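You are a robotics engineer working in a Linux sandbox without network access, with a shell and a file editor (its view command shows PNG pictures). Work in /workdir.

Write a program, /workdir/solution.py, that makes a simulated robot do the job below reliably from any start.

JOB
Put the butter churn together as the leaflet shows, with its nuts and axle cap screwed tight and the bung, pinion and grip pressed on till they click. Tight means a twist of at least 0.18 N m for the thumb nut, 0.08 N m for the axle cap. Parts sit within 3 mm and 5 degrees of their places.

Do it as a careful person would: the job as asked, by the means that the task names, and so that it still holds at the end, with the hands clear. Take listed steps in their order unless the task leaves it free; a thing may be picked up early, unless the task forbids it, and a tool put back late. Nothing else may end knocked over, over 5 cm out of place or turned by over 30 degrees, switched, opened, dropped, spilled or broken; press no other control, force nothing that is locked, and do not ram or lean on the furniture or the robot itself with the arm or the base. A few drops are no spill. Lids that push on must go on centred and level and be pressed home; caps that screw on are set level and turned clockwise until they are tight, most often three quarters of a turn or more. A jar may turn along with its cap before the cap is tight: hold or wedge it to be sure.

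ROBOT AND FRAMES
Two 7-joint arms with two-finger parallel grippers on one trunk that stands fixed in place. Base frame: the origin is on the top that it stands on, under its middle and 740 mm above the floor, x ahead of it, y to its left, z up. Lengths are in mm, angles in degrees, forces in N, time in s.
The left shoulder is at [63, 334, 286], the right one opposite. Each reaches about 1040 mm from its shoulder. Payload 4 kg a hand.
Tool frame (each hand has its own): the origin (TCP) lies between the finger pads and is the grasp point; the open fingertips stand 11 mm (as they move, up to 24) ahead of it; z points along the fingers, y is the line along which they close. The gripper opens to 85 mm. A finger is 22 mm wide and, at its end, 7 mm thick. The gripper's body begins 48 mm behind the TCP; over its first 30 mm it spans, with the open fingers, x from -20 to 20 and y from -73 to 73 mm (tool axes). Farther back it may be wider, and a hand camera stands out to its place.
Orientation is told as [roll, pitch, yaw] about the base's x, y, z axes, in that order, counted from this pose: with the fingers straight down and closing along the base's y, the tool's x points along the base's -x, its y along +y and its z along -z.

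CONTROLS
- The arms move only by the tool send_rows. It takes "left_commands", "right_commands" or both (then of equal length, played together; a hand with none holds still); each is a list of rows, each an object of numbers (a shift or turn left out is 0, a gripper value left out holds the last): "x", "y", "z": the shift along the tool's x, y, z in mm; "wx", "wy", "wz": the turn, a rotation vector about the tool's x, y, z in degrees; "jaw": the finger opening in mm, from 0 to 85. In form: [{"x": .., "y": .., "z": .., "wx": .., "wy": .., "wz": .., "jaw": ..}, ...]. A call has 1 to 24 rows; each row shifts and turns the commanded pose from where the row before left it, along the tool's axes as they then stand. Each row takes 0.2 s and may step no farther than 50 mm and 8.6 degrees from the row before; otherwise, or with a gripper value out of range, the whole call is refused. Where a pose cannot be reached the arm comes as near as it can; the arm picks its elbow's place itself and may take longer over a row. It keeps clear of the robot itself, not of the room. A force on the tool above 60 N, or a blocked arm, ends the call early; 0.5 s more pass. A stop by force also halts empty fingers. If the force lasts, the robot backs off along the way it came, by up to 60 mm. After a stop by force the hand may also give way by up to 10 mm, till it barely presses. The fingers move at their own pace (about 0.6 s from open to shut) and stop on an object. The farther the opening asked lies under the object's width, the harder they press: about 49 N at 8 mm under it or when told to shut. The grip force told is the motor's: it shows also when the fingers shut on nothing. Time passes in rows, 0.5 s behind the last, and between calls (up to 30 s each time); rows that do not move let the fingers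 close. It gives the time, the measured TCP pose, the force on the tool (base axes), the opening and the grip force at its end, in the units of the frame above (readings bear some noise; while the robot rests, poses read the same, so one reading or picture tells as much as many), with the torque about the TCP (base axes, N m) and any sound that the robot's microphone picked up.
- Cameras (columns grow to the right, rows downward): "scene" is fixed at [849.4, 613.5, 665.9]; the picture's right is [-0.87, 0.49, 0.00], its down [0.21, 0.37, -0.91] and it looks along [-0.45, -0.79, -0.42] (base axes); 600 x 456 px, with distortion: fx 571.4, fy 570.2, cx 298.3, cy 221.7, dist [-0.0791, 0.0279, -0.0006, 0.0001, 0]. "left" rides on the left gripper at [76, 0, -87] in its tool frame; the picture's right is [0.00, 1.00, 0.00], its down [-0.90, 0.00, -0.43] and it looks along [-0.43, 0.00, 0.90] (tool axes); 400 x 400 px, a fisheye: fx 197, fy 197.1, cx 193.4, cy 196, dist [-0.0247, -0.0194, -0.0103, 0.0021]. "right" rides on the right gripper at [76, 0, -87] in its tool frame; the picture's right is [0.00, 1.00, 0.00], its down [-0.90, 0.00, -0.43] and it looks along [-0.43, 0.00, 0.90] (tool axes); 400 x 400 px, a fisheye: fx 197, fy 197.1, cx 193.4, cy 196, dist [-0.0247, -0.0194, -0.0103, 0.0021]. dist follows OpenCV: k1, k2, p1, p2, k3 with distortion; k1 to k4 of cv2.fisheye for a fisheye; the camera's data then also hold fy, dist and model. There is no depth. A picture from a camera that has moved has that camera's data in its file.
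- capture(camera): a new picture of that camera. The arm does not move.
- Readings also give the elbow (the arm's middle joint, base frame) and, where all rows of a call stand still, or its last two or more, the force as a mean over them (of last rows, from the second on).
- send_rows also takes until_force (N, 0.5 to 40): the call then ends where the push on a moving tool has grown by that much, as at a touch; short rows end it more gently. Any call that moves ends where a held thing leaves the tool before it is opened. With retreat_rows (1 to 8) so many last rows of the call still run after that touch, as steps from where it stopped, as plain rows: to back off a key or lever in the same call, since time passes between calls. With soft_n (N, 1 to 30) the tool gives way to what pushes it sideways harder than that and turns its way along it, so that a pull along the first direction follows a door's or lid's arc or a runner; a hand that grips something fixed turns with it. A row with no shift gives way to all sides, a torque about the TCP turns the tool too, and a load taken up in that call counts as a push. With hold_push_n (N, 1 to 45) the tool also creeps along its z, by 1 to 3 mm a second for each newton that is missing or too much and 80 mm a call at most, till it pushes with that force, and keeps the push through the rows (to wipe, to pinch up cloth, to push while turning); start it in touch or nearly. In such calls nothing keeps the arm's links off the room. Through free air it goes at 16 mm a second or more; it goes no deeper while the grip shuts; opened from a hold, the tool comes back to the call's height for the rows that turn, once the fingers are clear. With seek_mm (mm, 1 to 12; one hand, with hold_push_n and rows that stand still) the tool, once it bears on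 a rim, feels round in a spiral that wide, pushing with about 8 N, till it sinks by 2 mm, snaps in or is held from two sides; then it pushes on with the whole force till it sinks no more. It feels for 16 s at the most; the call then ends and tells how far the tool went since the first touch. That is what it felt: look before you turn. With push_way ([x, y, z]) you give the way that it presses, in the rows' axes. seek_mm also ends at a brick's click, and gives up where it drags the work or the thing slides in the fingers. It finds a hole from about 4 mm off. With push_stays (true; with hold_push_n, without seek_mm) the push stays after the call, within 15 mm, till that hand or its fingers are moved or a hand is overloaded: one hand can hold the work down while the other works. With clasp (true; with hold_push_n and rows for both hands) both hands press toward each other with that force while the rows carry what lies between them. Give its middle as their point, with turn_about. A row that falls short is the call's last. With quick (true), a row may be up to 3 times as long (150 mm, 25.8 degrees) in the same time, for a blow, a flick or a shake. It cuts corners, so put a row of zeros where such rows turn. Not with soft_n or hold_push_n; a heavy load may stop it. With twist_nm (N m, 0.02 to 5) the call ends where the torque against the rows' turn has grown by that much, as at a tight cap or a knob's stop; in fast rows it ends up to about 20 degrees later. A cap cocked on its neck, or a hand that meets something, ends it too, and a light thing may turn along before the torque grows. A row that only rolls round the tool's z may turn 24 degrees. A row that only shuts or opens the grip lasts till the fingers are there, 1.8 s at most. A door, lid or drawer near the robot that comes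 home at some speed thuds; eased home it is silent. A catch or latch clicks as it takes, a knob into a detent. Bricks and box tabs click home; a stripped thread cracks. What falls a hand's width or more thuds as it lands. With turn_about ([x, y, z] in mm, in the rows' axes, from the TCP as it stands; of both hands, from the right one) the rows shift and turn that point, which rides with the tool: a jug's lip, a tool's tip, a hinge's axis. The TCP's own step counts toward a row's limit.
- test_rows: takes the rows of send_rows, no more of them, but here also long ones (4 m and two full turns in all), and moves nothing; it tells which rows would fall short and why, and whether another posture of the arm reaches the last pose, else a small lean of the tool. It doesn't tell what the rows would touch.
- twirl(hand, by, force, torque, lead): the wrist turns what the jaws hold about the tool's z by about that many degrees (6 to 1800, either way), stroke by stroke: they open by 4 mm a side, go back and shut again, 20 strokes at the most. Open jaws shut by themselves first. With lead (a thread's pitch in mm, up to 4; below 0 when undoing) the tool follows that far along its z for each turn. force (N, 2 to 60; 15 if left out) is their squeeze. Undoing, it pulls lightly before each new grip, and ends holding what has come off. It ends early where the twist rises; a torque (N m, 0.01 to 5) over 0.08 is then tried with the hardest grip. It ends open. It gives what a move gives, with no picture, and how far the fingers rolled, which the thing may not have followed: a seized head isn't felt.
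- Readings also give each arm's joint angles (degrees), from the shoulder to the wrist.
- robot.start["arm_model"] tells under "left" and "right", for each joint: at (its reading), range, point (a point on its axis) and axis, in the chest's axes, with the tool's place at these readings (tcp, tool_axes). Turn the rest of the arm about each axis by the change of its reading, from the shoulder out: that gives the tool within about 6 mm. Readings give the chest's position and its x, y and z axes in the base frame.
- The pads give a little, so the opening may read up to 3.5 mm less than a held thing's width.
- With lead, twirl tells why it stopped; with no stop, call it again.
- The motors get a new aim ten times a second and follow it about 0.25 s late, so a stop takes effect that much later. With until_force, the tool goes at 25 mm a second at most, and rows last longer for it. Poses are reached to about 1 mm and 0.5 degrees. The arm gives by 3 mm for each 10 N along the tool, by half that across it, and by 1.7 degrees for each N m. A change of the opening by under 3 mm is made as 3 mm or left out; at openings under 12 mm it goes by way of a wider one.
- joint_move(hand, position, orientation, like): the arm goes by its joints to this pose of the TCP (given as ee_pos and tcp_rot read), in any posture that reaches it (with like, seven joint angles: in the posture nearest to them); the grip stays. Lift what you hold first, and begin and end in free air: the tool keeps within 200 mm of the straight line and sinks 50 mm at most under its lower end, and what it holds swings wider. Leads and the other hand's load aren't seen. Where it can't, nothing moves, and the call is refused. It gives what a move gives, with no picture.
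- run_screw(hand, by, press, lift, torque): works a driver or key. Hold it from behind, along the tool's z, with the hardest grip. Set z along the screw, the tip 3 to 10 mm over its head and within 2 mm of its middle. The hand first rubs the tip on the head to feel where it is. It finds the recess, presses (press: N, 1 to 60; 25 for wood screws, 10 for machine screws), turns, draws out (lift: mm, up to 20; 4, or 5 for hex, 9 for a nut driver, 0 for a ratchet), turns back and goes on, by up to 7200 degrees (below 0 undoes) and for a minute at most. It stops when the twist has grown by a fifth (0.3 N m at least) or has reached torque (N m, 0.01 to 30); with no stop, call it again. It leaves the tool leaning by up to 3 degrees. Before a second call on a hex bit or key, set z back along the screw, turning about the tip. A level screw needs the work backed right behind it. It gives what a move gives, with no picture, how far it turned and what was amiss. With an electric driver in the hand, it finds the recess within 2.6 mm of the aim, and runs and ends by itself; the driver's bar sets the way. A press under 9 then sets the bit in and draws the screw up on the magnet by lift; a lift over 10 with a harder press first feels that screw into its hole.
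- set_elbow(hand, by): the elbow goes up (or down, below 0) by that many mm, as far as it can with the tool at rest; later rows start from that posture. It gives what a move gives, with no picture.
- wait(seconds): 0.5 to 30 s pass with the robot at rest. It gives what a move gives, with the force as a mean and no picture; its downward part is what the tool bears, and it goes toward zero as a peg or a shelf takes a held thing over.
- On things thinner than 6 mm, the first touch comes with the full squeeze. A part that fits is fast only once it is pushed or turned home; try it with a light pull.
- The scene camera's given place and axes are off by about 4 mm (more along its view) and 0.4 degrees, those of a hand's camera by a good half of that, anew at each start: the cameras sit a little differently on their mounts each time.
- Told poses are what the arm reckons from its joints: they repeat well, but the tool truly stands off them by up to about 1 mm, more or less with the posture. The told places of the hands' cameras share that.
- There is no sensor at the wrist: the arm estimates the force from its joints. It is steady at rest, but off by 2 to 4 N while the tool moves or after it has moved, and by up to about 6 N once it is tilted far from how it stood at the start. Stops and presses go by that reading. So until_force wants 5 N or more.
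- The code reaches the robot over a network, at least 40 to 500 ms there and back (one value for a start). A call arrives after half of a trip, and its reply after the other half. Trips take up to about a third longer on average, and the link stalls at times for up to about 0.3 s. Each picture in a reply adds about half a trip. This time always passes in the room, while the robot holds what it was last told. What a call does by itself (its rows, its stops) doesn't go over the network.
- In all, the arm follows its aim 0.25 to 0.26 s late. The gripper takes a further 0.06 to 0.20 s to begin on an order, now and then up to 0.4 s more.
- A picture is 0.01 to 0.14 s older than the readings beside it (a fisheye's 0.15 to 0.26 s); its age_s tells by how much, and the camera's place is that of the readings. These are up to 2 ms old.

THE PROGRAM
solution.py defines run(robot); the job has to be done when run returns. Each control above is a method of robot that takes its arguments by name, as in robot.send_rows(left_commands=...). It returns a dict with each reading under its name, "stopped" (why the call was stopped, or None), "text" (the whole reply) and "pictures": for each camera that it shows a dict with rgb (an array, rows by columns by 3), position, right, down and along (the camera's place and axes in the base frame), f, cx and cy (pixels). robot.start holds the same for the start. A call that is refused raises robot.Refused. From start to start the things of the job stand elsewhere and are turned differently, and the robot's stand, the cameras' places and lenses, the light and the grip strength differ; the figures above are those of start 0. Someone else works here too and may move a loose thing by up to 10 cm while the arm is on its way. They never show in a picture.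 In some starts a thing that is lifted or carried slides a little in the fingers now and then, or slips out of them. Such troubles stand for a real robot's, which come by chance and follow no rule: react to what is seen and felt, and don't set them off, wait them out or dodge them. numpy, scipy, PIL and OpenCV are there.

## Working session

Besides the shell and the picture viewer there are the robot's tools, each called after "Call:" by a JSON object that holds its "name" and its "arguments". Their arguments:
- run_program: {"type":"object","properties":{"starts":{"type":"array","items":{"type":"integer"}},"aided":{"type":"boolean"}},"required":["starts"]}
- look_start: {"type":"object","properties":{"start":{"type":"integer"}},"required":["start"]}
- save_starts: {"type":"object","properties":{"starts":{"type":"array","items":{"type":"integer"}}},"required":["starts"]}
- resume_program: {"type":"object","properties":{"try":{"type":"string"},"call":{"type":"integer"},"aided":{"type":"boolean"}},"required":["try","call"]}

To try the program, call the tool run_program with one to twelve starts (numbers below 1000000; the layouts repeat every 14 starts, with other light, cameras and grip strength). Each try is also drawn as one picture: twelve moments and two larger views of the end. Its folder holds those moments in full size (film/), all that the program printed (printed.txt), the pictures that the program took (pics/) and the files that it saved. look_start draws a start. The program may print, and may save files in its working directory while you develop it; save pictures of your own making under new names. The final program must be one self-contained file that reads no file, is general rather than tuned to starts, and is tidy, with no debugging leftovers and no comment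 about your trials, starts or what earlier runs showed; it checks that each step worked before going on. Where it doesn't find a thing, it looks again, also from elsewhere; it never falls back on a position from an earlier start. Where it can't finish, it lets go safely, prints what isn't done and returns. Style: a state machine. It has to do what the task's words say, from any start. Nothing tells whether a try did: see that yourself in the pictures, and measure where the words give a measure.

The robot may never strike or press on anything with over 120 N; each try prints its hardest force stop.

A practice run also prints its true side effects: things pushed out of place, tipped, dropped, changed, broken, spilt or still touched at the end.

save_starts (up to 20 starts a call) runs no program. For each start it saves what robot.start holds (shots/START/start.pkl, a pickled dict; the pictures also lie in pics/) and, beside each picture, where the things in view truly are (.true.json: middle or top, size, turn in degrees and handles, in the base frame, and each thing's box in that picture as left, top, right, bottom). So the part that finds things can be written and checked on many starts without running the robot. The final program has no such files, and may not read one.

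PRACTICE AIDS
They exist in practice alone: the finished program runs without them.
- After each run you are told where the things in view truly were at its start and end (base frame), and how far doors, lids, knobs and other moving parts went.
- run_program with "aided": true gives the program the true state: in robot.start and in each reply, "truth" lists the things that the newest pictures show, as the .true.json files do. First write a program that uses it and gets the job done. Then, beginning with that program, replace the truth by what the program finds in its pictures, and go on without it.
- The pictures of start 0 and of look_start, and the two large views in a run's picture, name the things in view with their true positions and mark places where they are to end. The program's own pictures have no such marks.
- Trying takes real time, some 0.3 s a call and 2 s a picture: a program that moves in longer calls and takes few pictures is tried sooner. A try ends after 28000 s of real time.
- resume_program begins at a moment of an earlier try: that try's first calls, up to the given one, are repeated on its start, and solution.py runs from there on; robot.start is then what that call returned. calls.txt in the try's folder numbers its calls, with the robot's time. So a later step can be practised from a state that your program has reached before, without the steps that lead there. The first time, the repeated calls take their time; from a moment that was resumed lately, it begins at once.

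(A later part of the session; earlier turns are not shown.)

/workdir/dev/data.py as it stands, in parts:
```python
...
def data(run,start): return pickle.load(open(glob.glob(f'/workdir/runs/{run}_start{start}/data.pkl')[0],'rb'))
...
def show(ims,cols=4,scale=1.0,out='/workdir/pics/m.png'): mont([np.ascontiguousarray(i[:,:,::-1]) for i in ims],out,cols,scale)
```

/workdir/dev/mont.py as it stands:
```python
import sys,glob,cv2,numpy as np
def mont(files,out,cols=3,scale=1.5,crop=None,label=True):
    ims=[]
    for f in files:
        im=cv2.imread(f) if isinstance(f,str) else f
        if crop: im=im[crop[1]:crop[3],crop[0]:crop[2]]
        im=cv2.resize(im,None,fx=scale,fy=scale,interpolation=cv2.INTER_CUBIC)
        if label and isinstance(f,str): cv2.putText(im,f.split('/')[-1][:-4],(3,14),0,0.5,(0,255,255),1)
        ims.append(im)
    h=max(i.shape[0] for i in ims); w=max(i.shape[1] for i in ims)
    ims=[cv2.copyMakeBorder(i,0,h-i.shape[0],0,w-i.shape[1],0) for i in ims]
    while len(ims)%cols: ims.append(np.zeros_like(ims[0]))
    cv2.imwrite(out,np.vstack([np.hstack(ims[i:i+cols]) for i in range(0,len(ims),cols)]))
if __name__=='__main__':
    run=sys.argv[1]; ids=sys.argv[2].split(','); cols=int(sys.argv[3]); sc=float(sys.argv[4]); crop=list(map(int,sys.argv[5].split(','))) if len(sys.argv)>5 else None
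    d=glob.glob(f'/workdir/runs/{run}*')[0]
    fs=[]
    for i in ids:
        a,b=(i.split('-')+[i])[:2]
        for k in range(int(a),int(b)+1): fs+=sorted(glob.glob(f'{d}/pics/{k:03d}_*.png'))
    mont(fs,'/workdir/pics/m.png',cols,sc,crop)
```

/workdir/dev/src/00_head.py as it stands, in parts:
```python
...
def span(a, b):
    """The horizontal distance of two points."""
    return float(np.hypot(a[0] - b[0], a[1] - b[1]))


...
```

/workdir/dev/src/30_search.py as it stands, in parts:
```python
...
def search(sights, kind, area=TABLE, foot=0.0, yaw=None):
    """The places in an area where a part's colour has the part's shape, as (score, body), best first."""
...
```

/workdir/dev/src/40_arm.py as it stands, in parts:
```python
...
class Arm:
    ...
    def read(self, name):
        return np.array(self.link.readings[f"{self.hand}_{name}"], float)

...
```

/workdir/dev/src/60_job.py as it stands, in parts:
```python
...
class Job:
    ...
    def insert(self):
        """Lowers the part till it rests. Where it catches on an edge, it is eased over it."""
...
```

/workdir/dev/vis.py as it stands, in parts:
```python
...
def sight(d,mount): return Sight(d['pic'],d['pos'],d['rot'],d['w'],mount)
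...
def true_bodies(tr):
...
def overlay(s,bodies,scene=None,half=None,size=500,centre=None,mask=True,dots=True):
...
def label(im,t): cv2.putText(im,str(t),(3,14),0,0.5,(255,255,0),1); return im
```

```bash
cd /workdir; ls runs | tail -30; cat dev/sum.py dev/S dev/D dev/vis.py dev/data.py; python3 dev/sum.py 018
```

```text
009_start7
010_start7
011_start7
012_start7
013_start7
014_start7
015_start100
015_start101
015_start102
015_start103
015_start104
015_start105
015_start106
015_start107
016_start100
016_start103
017_start0
017_start5
018_start14
018_start15
018_start16
018_start17
018_start18
018_start19
018_start20
018_start21
018_start22
018_start23
018_start24
018_start25
import glob,sys,re,numpy as np
def unit(a): return np.array([np.cos(np.radians(a)),np.sin(np.radians(a))])
def wrap(a): return (a+180)%360-180
SEAT={'jar':[(0,0,20)],'dasher':[(0,0,26)],'lid':[(0,0,109)],'bung':[(30,0,122)],'pillar':[(-66,0,20),(36,62.35,20),(36,-62.35,20)],'bridge':[(-15,0,140)],'bush':[(0,0,140)],'nut':[(36,62.35,150),(36,-62.35,150)],'pinion':[(0,0,159)],'wheel':[(-66,0,159)],'cap':[(-66,0,178)],'grip':[(-66,35,167)]}
for d in sorted(glob.glob(f'/workdir/runs/{sys.argv[1]}_*'),key=lambda s:int(s.split('start')[-1])):
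    L=open(d+'/log.txt').read().splitlines(); st=''; notes={}; tr=[]; fin=[]
    for l in L:
        if l and l[0]!=' ': st=l.split(' t=')[0]
        if l.startswith('FINAL'): w=l.split(); fin.append((w[1],*map(float,w[2:])))
        if 'TROUBLE' in l: tr.append(st.split()[-1]+':'+l.split('TROUBLE in ')[1][:90])
        if st.startswith('insert') and 'hold_push' in l: notes.setdefault(st.split()[1],[]).append('S' if 'seek' in l else 'W' if 'send_18' in l else 'p')
        if l.startswith('set_aside'): notes.setdefault('aside',[]).append('1')
        if st.startswith('screw') and 'twirl' in l: notes.setdefault('~'+st.split()[1],[]).append(re.search(r'rolled: (-?\d+)',l).group(1)+('!' if 'stopped' in l else '+'))
    for k in notes:
        if k[0]=='~': notes[k]=[str(sum(map(int,x.split('+'))))+' ' for x in ''.join(notes[k]).rstrip('+').split('!') if x]
    print(d.split('/')[-1],L[-1] if L else '',' '.join(f"{k}={''.join(v).strip()}" for k,v in notes.items()))
    for t in tr: print('     ',t)
    b=[f for f in fin if f[0]=='base']
    if b:
        a=b[0][4]-90; o=np.array(b[0][1:3])+10*unit(a); out=[]
        for k,x,y,z,yaw,tilt in fin:
            if k=='base': continue
            p=np.array([(np.array([x,y])-o)@unit(a),(np.array([x,y])-o)@unit(a+90),z]); e=min((p-s for s in SEAT[k]),key=np.linalg.norm); dy=wrap(yaw-90-a) if k in('lid','wheel','bridge') else 0
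            if np.linalg.norm(e)>1.9 or tilt>1 or abs(dy)>2: out.append(f'{k}{np.round(e,1).tolist()}'+(f' dy{dy:.0f}' if dy else '')+(f' tilt{tilt:.0f}' if tilt else '') if np.linalg.norm(e)<25 else k+' away')
        print('      final',len(fin),'seen;',', '.join(out))
#!/bin/bash
# dev/S run_start [grep pattern]: state-level log
d=$(ls -d /workdir/runs/${1:-}* | tail -1); grep -v '^      \.' $d/log.txt | sed 's/  */ /g; s/\[ /[/g; s/ \]/]/g'
#!/bin/bash
# dev/D run_start 'from regex' 'to regex': detailed log between two state lines
d=$(ls -d /workdir/runs/${1:-}* | tail -1); sed -n "/$2/,/$3/p" $d/log.txt | sed 's/  */ /g; s/\[ /[/g; s/ \]/]/g; s/send_//; s/(right hand): //; s/stopped in row/@/; s/until_force/uf/; s/hold_push_n/push/' | tr -d "'{}" | cut -c1-${4:-150}
import glob,sys,pickle
sys.path.insert(0,'/workdir/dev')
from data import data,truth,show
for _f in sorted(glob.glob('/workdir/dev/src/[0-3]*.py')): exec(compile(open(_f).read(),_f,'exec'))
np.set_printoptions(precision=2,suppress=True,linewidth=200)
def sight(d,mount): return Sight(d['pic'],d['pos'],d['rot'],d['w'],mount)
NAMES=['axle cap', 'bearing bush', 'churn base', 'churn jar', 'churn lid', 'crank grip', 'filler bung', 'gear bridge', 'gear wheel', 'paddle dasher', 'pillar', 'pinion', 'thumb nut']
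OFF={'base':10,'bridge':15}
def true_bodies(tr):
    out=[]
    for t in tr:
        if t['name'] not in NAMES: continue
        k=t['name'].split()[-1]; a=t['yaw']-90
        out.append(standing(k,level(t['centre'],t['foot_top_z'][0])+OFF.get(k,0)*unit(a),a))
    ps=sorted([b for b in out if b.kind=='pillar' and 5<b.origin[2]<15],key=lambda b:b.origin[1])
    if len(ps)==3:
        r=standing('rack',[0,0,0],ps[0].yaw); r.origin=level(np.mean([p.origin for p in ps],0))-r.axes@level(RACK_PILLARS[1]); out.append(r)
    return out
def overlay(s,bodies,scene=None,half=None,size=500,centre=None,mask=True,dots=True):
    pts=[Edges(s,b,scene if scene is not None else bodies,4) for b in bodies]
    px=np.vstack([e.pixels for e in pts])
    if centre is None: centre=(px.min(0)+px.max(0))/2 if len(px) else np.array([200,200])
    if half is None: half=max((px.max(0)-px.min(0)).max()/2+10,20) if len(px) else 200
    k=size/(2*half); M=np.array([[k,0,size/2-k*centre[0]],[0,k,size/2-k*centre[1]]])
    im=cv2.warpAffine(s.picture['rgb'],M,(size,size),flags=cv2.INTER_CUBIC)
    if mask:
        m=cv2.warpAffine(s.clear,M,(size,size))>0.5; c,_=cv2.findContours(m.astype(np.uint8),cv2.RETR_LIST,cv2.CHAIN_APPROX_NONE); cv2.drawContours(im,c,-1,(255,0,255),1)
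    if dots:
        for p in px@M[:,:2].T+M[:,2]: cv2.circle(im,(int(p[0]*16),int(p[1]*16)),20,(0,255,255),-1,cv2.LINE_AA,4)
    return im
def label(im,t): cv2.putText(im,str(t),(3,14),0,0.5,(255,255,0),1); return im
import pickle,glob,numpy as np,cv2,sys
sys.path.insert(0,'/workdir/dev')
from mont import mont
def data(run,start): return pickle.load(open(glob.glob(f'/workdir/runs/{run}_start{start}/data.pkl')[0],'rb'))
def truth(d):
    o={}
    for t in d['truth']: o.setdefault(t['name'].split()[-1],[]).append(t)
    return o
def show(ims,cols=4,scale=1.0,out='/workdir/pics/m.png'): mont([np.ascontiguousarray(i[:,:,::-1]) for i in ims],out,cols,scale)
018_start14 END 618.2 left 7 lid=pS
      bridge:carry: the bridge is no longer between the fingers
      bush:take: the bush is no longer between the fingers
      bush:find: the bush is not to be seen
      bush:find: the bush is not to be seen
      bush:find: the bush is not to be seen
      bush:find: the bush is not to be seen
      bush:find: the bush is not to be seen
      final 16 seen; dasher[2.0, 0.0, 0.0], lid[2.0, 0.0, 0.0] dy6, bush away, wheel away, bung[2.0, 3.0, 0.0] tilt1, nut away, nut away, pinion away, cap away, grip away
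018_start15 END 1275.6 left 3 pillar=pS bridge=pWS ~nut=2162 2124 wheel=pWSW
      jar:pull_base: the fingers did not get into the base's ring
      wheel:check: the wheel is not seen at its place
      wheel:find: the wheel is not to be seen
      wheel:find: the wheel is not to be seen
      wheel:find: the wheel is not to be seen
      wheel:find: the wheel is not to be seen
      wheel:find: the wheel is not to be seen
      final 16 seen; cap away, grip away
018_start16 END 492.3 left 10 pillar=ppSSSSS
      pillar:check: the pillar is not seen at its place
      pillar:insert: the pillar stays 114 mm too high
      final 16 seen; lid[0.0, -2.0, 0.0] dy-1, pillar away, bridge away, bush away, wheel away, bung[0.0, -2.0, 0.0], nut away, nut away, pinion away, cap away, grip away
018_start17 END 215.9 left 15 jar=pSSSSS
      jar:insert: the jar stays 8 mm too high
      final 16 seen; dasher away, lid away, pillar away, pillar away, pillar away, bridge away, bush away, wheel away, bung away, nut away, nut away, pinion away, cap away, grip away
018_start18 END 400.2 left 9 pillar=p
      pillar:check: the pillar is not seen at its place
018_start19 END 1200.4 left 0 aside=1 ~nut=2171 2171 wheel=pW cap=p ~cap=1442 grip=p
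      final 16 seen; grip[2.0, -2.0, 0.0]
018_start20 END 523.3 left 9 
      jar:take: the part is not where it was
      pillar:take: the pillar is no longer between the fingers
018_start21 END 367.5 left 9 
      pillar:check: the pillar is not seen at its place
018_start22 END 591.5 left 7 lid=pS bridge=pWS bush=pS
      jar:take: the part is not where it was
      bush:check: the bush is not seen at its place
      bush:take: the fingers read 0.0 mm on the bush
      bush:take: the fingers read 0.0 mm on the bush
      bush:take: the fingers read 0.0 mm on the bush
      bush:take: the fingers read 0.0 mm on the bush
      bush:take: the fingers read 0.0 mm on the bush
      final 16 seen; lid[2.0, 0.0, 0.0] dy1, wheel away, bung[2.0, 1.0, 0.0], nut away, nut away, pinion away, cap away, grip away
018_start23 END 610.0 left 7 dasher=p lid=pS bush=pS
      bush:check: the bush is not seen at its place
      bush:find: the bush is not to be seen
      bush:find: the bush is not to be seen
      bush:find: the bush is not to be seen
      bush:find: the bush is not to be seen
      bush:find: the bush is not to be seen
      final 16 seen; wheel away, nut away, nut away, pinion away, cap away, grip away
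018_start24 END 740.0 left 7 lid=pS bush=pS
      bridge:take: the part is not where it was
      bush:check: the bush is not seen at its place
      bush:find: the bush is not to be seen
      bush:find: the bush is not to be seen
      bush:find: the bush is not to be seen
      bush:find: the bush is not to be seen
      bush:find: the bush is not to be seen
      final 16 seen; wheel away, bung[1.4, 2.4, 0.0], nut away, nut away, pinion away, cap away, grip away
018_start25 END 249.3 left 15 jar=pSSSSS
      jar:insert: the jar stays 6 mm too high
      final 16 seen; jar[-1.1, 1.8, 0.0], dasher away, lid away, pillar away, pillar away, pillar away, bridge away, bush away, wheel away, bung away, nut away, nut away, pinion away, cap away, grip away
```

View /workdir/start0/pics/000_scene.png

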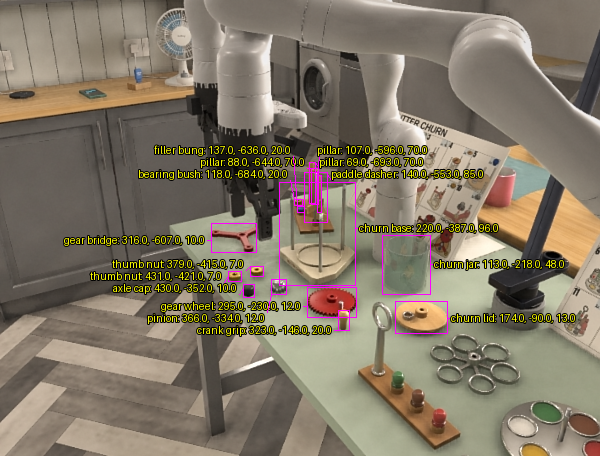

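```bash
cd /workdir && ls runs/018_start19 runs/018_start19/film | head -40; cat > /tmp/v1.py <<'E'
import sys; sys.path.insert(0,'/workdir/dev')
from vis import *
D=data('018',19)
for i,d in enumerate(D): print(i,d['tag'],d['kind'],end=' | ')
ims=[label(d['pic']['rgb'][:320].copy(),f"{i} {d['tag']} {d['kind']}") for i,d in enumerate(D) if d['tag'] in('aim',)]
show(ims,5,0.9)
E
python3 /tmp/v1.py
```

```text
runs/018_start19:
calls.txt
data.pkl
film
film.png
log.txt
pics
printed.txt
solution.py

runs/018_start19/film:
00_0s.png
01_35s.png
02_74s.png
03_111s.png
04_163s.png
05_229s.png
06_319s.png
07_436s.png
08_717s.png
09_890s.png
10_1083s.png
11_1201s.png
0 survey jar | 1 survey jar | 2 survey jar | 3 survey jar | 4 survey jar | 5 survey jar | 6 take jar | 7 take jar | 8 pull_base jar | 9 pull_base jar | 10 find jar | 11 find jar | 12 find jar | 13 take jar | 14 take jar | 15 aim jar | 16 check jar | 17 take dasher | 18 take dasher | 19 aim dasher | 20 check dasher | 21 take lid | 22 take lid | 23 aim lid | 24 check lid | 25 take bung | 26 take bung | 27 aim bung | 28 check bung | 29 take pillar | 30 take pillar | 31 aim pillar | 32 check pillar | 33 take pillar | 34 take pillar | 35 aim pillar | 36 check pillar | 37 take pillar | 38 take pillar | 39 aim pillar | 40 check pillar | 41 take bridge | 42 take bridge | 43 aim bridge | 44 check bridge | 45 take bush | 46 take bush | 47 aim bush | 48 check bush | 49 take nut | 50 take nut | 51 aim nut | 52 check nut | 53 take nut | 54 take nut | 55 aim nut | 56 check nut | 57 take pinion | 58 take pinion | 59 aim pinion | 60 check pinion | 61 take wheel | 62 take wheel | 63 aim wheel | 64 check wheel | 65 take cap | 66 take cap | 67 aim cap | 68 check cap | 69 take grip | 70 take grip | 71 aim grip | 72 check grip | 
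```

View /workdir/pics/m.png

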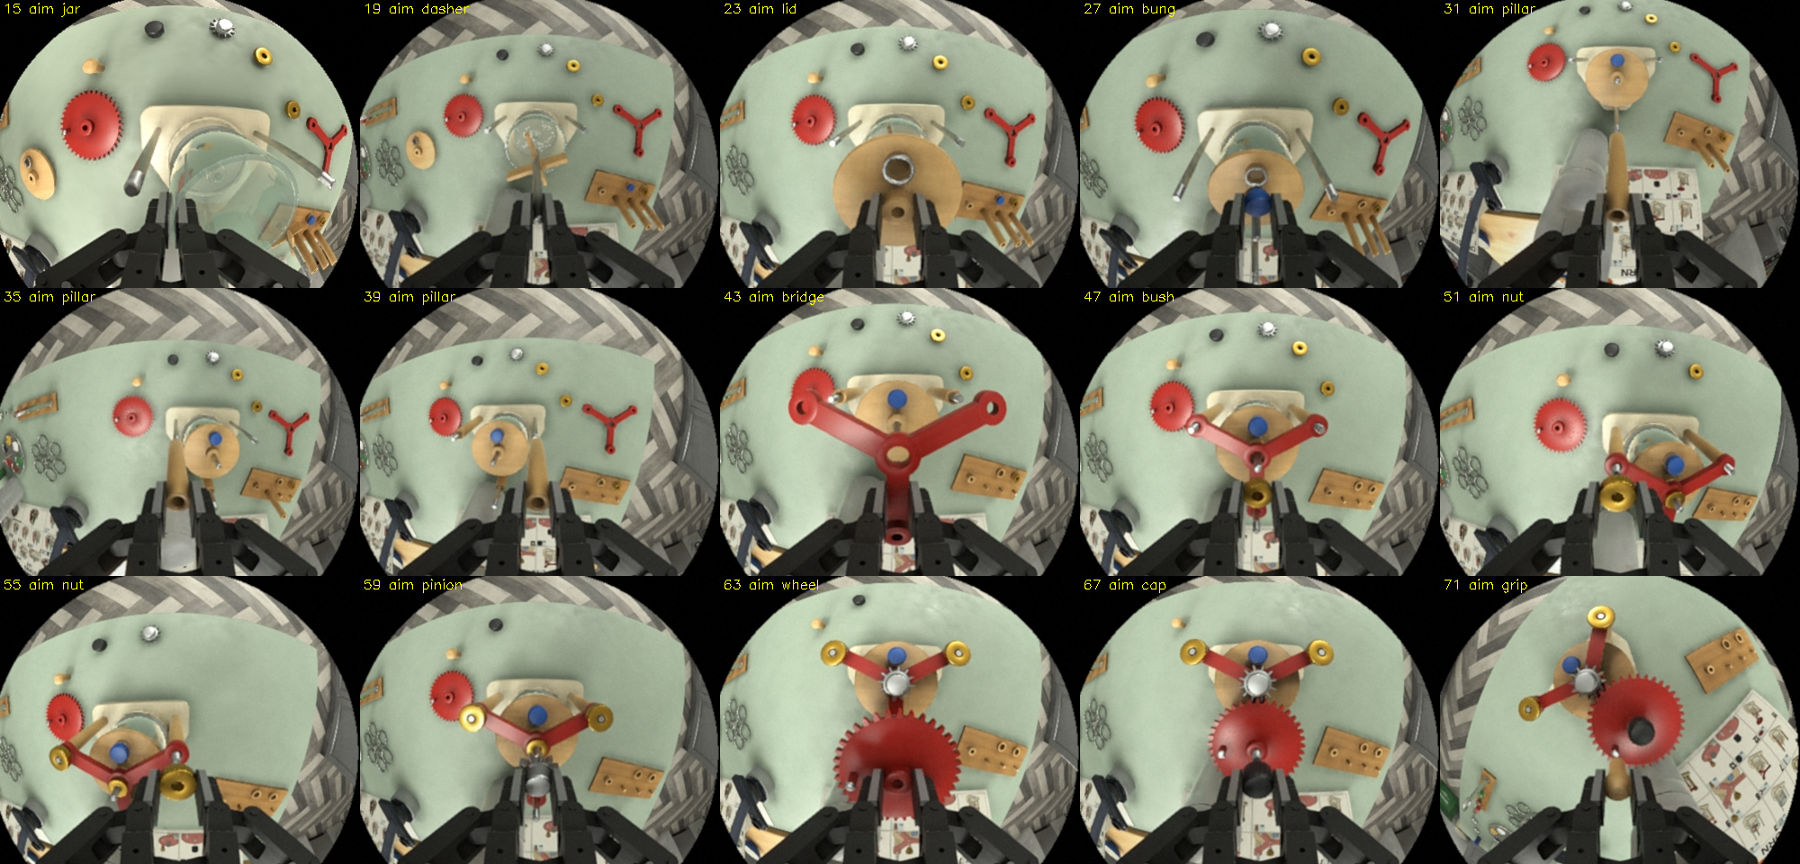

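```bash
cd /workdir && cat > /tmp/v1.py <<'E'
import sys; sys.path.insert(0,'/workdir/dev')
from vis import *
D=data('018',19)
ims=[label(d['pic']['rgb'][:320].copy(),f"{i} {d['tag']} {d['kind']}") for i,d in enumerate(D) if d['tag'] in('check',)]
show(ims,5,0.9)
E
python3 /tmp/v1.py; dev/S 018_start19 | grep -A3 '^check' | grep -v '^--' | grep -v 'look #' | cut -c1-130
```

```text
check jar t=144.7
 fit 0.82/877 moved [0.2 0. 0.] base [243.1 -395.6 0.] y0.3 ERR [-0.9 -0.6 0.] dy0.3
 fit 0.42/402 moved [0.5 0.9 0.9] jar [243.5 -394.6 20.9] y78.1 ERR [0.5 0.4 0.9]
check dasher t=183.8
 fit 0.73/722 moved [-0.2 -0.1 0.] base [243.5 -395.6 0.] y0.3 ERR [-0.5 -0.6 0.] dy0.3
 fit 0.55/55 moved [-0.4 -0.6 0.] dasher [243.6 -395.3 26.] y65.2 ERR [-0.4 -0.3 0.]
check lid t=221.1
 fit 0.79/782 moved [0.1 0.2 0.] base [243.4 -395.4 0.] y0.6 ERR [-0.6 -0.4 0.] dy0.6
 fit 0.76/380 moved [1.5 -1.1 0.7] lid [244.9 -396.1 109.7] y-0.1 ERR [-0.1 -1.1 0.7] dy-0.1
check bung t=261.2
 fit 0.79/669 moved [-0.3 -0. 0.] base [242.9 -395.6 0.] y0.4 ERR [-1.1 -0.6 0.] dy0.4
 fit 0.73/67 moved [0.3 -0.6 0.4] bung [274.7 -397.1 122.4] y7.2 ERR [-0.3 -1.1 0.4] TILT 1
check pillar t=307.2
 fit 0.80/414 moved [-0.3 -0.2 0.] base [243.7 -395.8 0.] y0.3 ERR [-0.3 -0.8 0.] dy0.3
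 fit 0.72/61 moved [0.1 0.1 -0.7] pillar [177.8 -396.1 19.3] y0.3 ERR [-1.2 -0.1 -0.7]
check pillar t=347.3
 fit 0.62/375 moved [0.1 0.4 0.] base [243.3 -395.7 0.] y0.8 ERR [-0.7 -0.7 0.] dy0.8
 fit 0.69/92 moved [0.1 -0.7 -1.3] pillar [278.5 -333.5 18.7] y0.8 ERR [-1.5 -0.5 -1.3]
check pillar t=392.3
 fit 0.63/400 moved [-0.1 0. 0.] base [243.4 -394.9 0.] y0.3 ERR [-0.6 0.1 0.] dy0.3
 fit 0.63/95 moved [0.1 -0.4 0.6] pillar [279.7 -457.5 20.6] y0.3 ERR [-0.3 -0.5 0.6]
check bridge t=429.8
 fit 0.80/346 moved [-0.3 0. 0.] base [243.4 -395.5 0.] y0.3 ERR [-0.6 -0.5 0.] dy0.3
 fit 0.64/584 moved [0.1 -0.5 0.2] bridge [243.6 -396.1 140.2] y0.3 ERR [-1.4 -0.1 0.2] dy0.3
check bush t=467.8
 fit 0.69/1130 moved [-0.1 -0.2 0.] base [243.5 -396. 0.] y0.3 ERR [-0.5 -1. 0.] dy0.3
 fit 0.59/69 moved [0. -0.6 0.6] bush [243.6 -396.3 140.6] y0.3 ERR [-0.4 -0.3 0.6]
check nut t=695.0
 fit 0.69/916 moved [0.3 -0. 0.] base [243.3 -396. 0.] y0.2 ERR [-0.7 -1. 0.] dy0.2
 fit 0.73/101 moved [0.2 0.3 0.4] nut [279.3 -333.2 150.4] y0.2 ERR [-0.7 -0.2 0.4]
check nut t=914.2
 fit 0.68/772 moved [0.3 0.1 0.] base [243.6 -395.4 0.] y-0.2 ERR [-0.4 -0.4 0.] dy-0.2
 fit 0.70/101 moved [0.1 0.1 -0.1] nut [279.5 -457.7 149.9] y-0.2 ERR [-0.5 -0.7 -0.1]
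check pinion t=951.2
 fit 0.72/1005 moved [-0.1 0.1 0.] base [243.9 -395.7 0.] y0.0 ERR [-0.1 -0.7 0.] dy0.0
 fit 0.64/78 moved [0. -0.4 0.5] pinion [243.9 -396.1 159.5] y0.0 ERR [-1.1 -0.1 0.5]
check wheel t=991.4
 fit 0.70/828 moved [0.2 0.2 0.] base [243.8 -396.1 0.] y-0.1 ERR [-0.2 -1.1 0.] dy-0.1
 fit 0.53/234 moved [0. -0.1 -0.7] wheel [177.8 -396.1 158.3] y0.1 ERR [-1.2 -1.1 -0.7] dy1.1
check cap t=1157.1
 fit 0.68/710 moved [0.1 -0. 0.] base [243.7 -396.3 0.] y0.1 ERR [-0.3 -1.3 0.] dy0.1
 fit 0.81/75 moved [0. 0.5 -0.4] cap [177.7 -395.9 177.6] y0.1 ERR [-1.3 -0.9 -0.4]
check grip t=1194.5
 fit 0.63/788 moved [-0.1 0. 0.] base [243.9 -395.7 0.] y0.1 ERR [-0.1 -0.7 0.] dy0.1
 fit 0.74/54 moved [0.7 -0.5 0.2] grip [178.5 -361.4 167.2] y-64.0 ERR [-1.5 0.6 0.2]
```

View /workdir/pics/m.png

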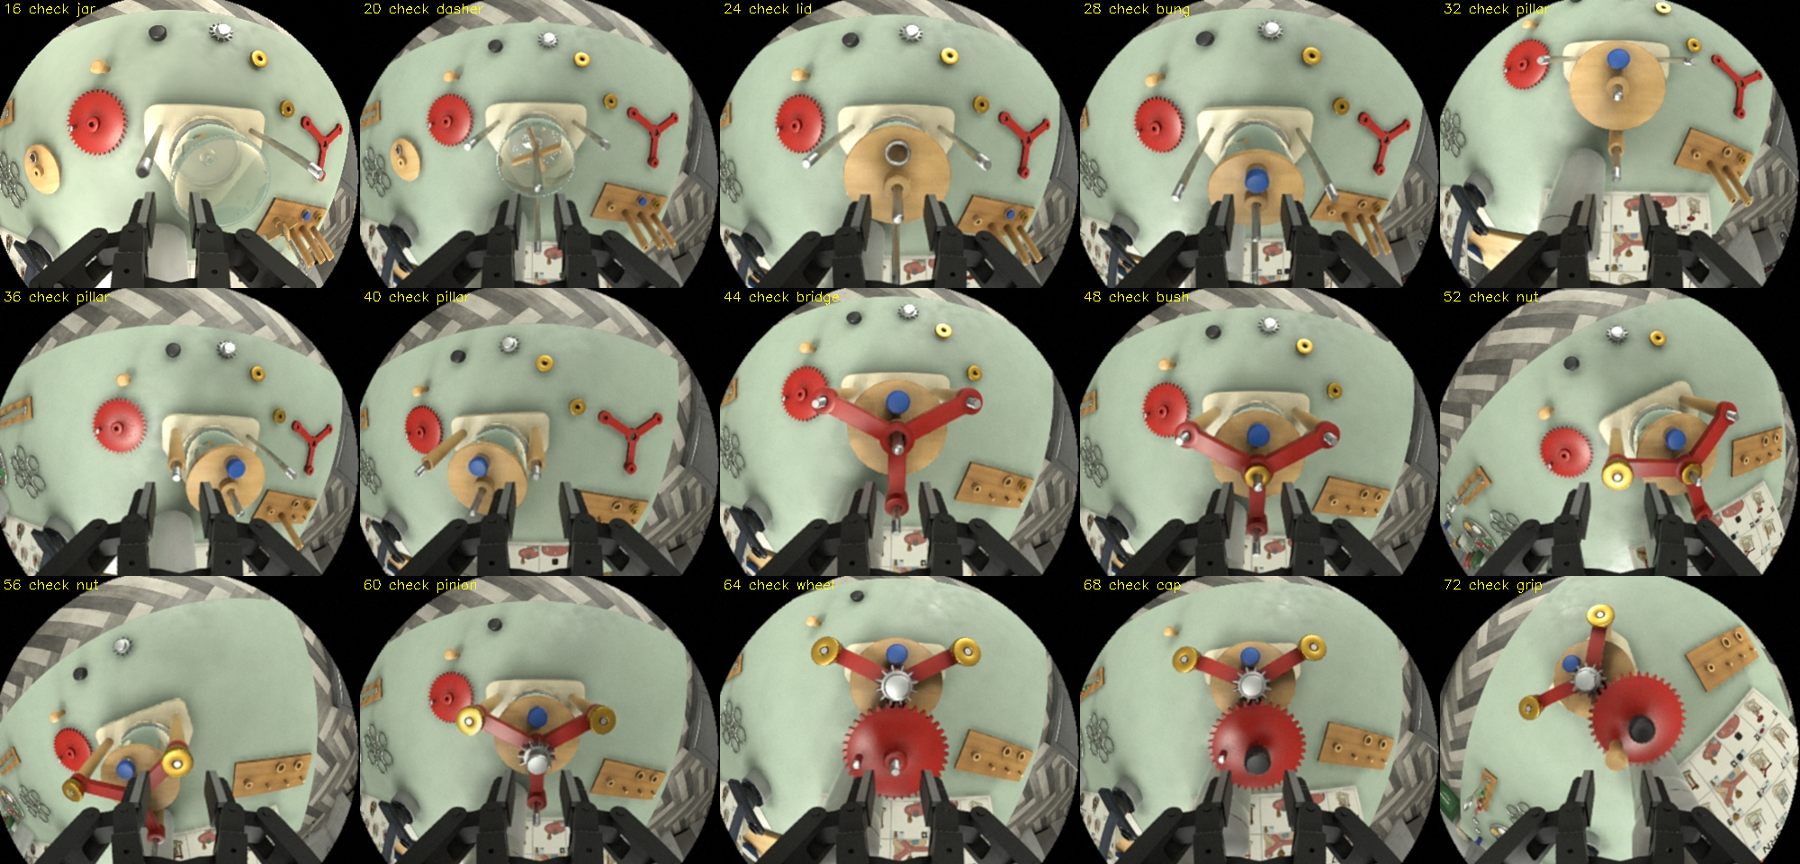

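```bash
cd /workdir && for s in 15 16 18 21 22 23 24; do echo "== $s"; dev/S 018_start$s | grep -B4 -m1 'TROUBLE in check' | cut -c1-140; dev/S 018_start$s | grep mount | tail -1; done
cat > /tmp/v2.py <<'E'
import sys; sys.path.insert(0,'/workdir/dev')
from vis import *
import re,subprocess
ims=[]
for st in (15,16,18,21,22,23,24):
    L=open(f'/workdir/runs/018_start{st}/log.txt').read().splitlines()
    k=[i for i,l in enumerate(L) if 'TROUBLE in check' in l][0]
    n=[int(re.search(r'#(\d+)',l).group(1)) for l in L[:k] if 'look #' in l][-1]
    d=data('018',st)[n]; s=sight(d,d['mount']); B=true_bodies(d['truth'])
    c=[b for b in B if b.kind==d['kind']]; b=min(c,key=lambda b:span(b.origin,d['pos']))
    ims.append(label(overlay(s,[b],B,size=400,half=45),f'{st} {b.kind}'))
show(ims,4,1.0)
E
python3 /tmp/v2.py
```

```text
== 15
check wheel t=1112.7
 look #61 
 fit 0.65/833 moved [0. 0.2 0.] base [218. -390.9 0.] y1.8 ERR [2. -2.3 0.] dy-0.2
 fit 0.55/223 moved [-0.7 0.3 -3.1] wheel [151.3 -392.7 155.9] y2.0 ERR [0.3 -1.7 -3.1] dy0.0
 TROUBLE in check: the wheel is not seen at its place
 mount [-0.67, 2.73, -2.12, 0.1, 0.09, 0.16]
== 16
check pillar t=353.8
 look #34 
 fit 0.68/380 moved [-0.1 0. 0.] base [241.7 -395.6 0.] y1.2 ERR [-0.3 -0.6 0.] dy1.2
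 fit 0.65/94 moved [0.1 -0.4 -3.5] pillar [276.6 -332.9 16.5] y1.2 ERR [-0.4 0.1 -3.5]
 TROUBLE in check: the pillar is not seen at its place
 mount [1.11, -0.1, 0.63, 0.17, -0.07, -0.07]
== 18
check pillar t=375.9
 look #38 
 fit 0.66/414 moved [0.7 -0.3 0.] base [246.8 -390. 0.] y2.3 ERR [0.8 -0.2 0.] dy1.3
 fit 0.65/101 moved [-0. 0. 3.2] pillar [285.2 -450.9 23.2] y2.3 ERR [1.2 0.1 3.2]
 TROUBLE in check: the pillar is not seen at its place
 mount [3.27, 0.78, -5.03, 0.04, 0.24, 0.02]
== 21
check pillar t=344.3
 look #38 
 fit 0.64/402 moved [0.9 -0.6 0.] base [247.9 -382.3 0.] y5.8 ERR [-0.1 -0.2 0.] dy0.8
 fit 0.67/95 moved [-0.1 0.8 3.2] pillar [289.9 -439.9 23.2] y5.8 ERR [0.9 1.1 3.2]
 TROUBLE in check: the pillar is not seen at its place
 mount [1.19, -0.95, -2.14, -0.02, -0.04, -0.09]
== 22
check bush t=478.7
 look #45 
 fit 0.76/1132 moved [0. 0.1 0.] base [220.4 -345.6 0.] y-0.1 ERR [0.4 -0.6 0.] dy-0.1
 fit 0.55/77 moved [-0.1 0.6 4.3] bush [223.2 -345.7 144.3] y-0.1 ERR [2.2 -0.7 4.3]
 TROUBLE in check: the bush is not seen at its place
 mount [-2.23, 3.98, 3.85, -0.05, -0.04, 0.04]
== 23
check bush t=481.3
 look #46 
 fit 0.72/1169 moved [-0.1 0.3 0.] base [246.4 -396.3 0.] y0.1 ERR [0.4 -1.3 0.] dy0.1
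 fit 0.46/72 moved [0. 0.7 3.2] bush [247.9 -397.1 143.2] y0.1 ERR [1.9 -2.1 3.2]
 TROUBLE in check: the bush is not seen at its place
 mount [0.58, 1.55, 5.18, 0.12, 0.18, -0.02]
== 24
check bush t=583.9
 look #53 
 fit 0.71/1147 moved [-0.2 0.3 0.] base [248. -386.3 0.] y5.0 ERR [0.1 0.9 0.] dy0.0
 fit 0.55/74 moved [-0.1 -0.6 3.2] bush [249.9 -385.4 143.2] y5.0 ERR [1.9 0.6 3.2]
 TROUBLE in check: the bush is not seen at its place
 mount [1.28, 0.59, 3.35, -0.22, 0.08, 0.06]
```

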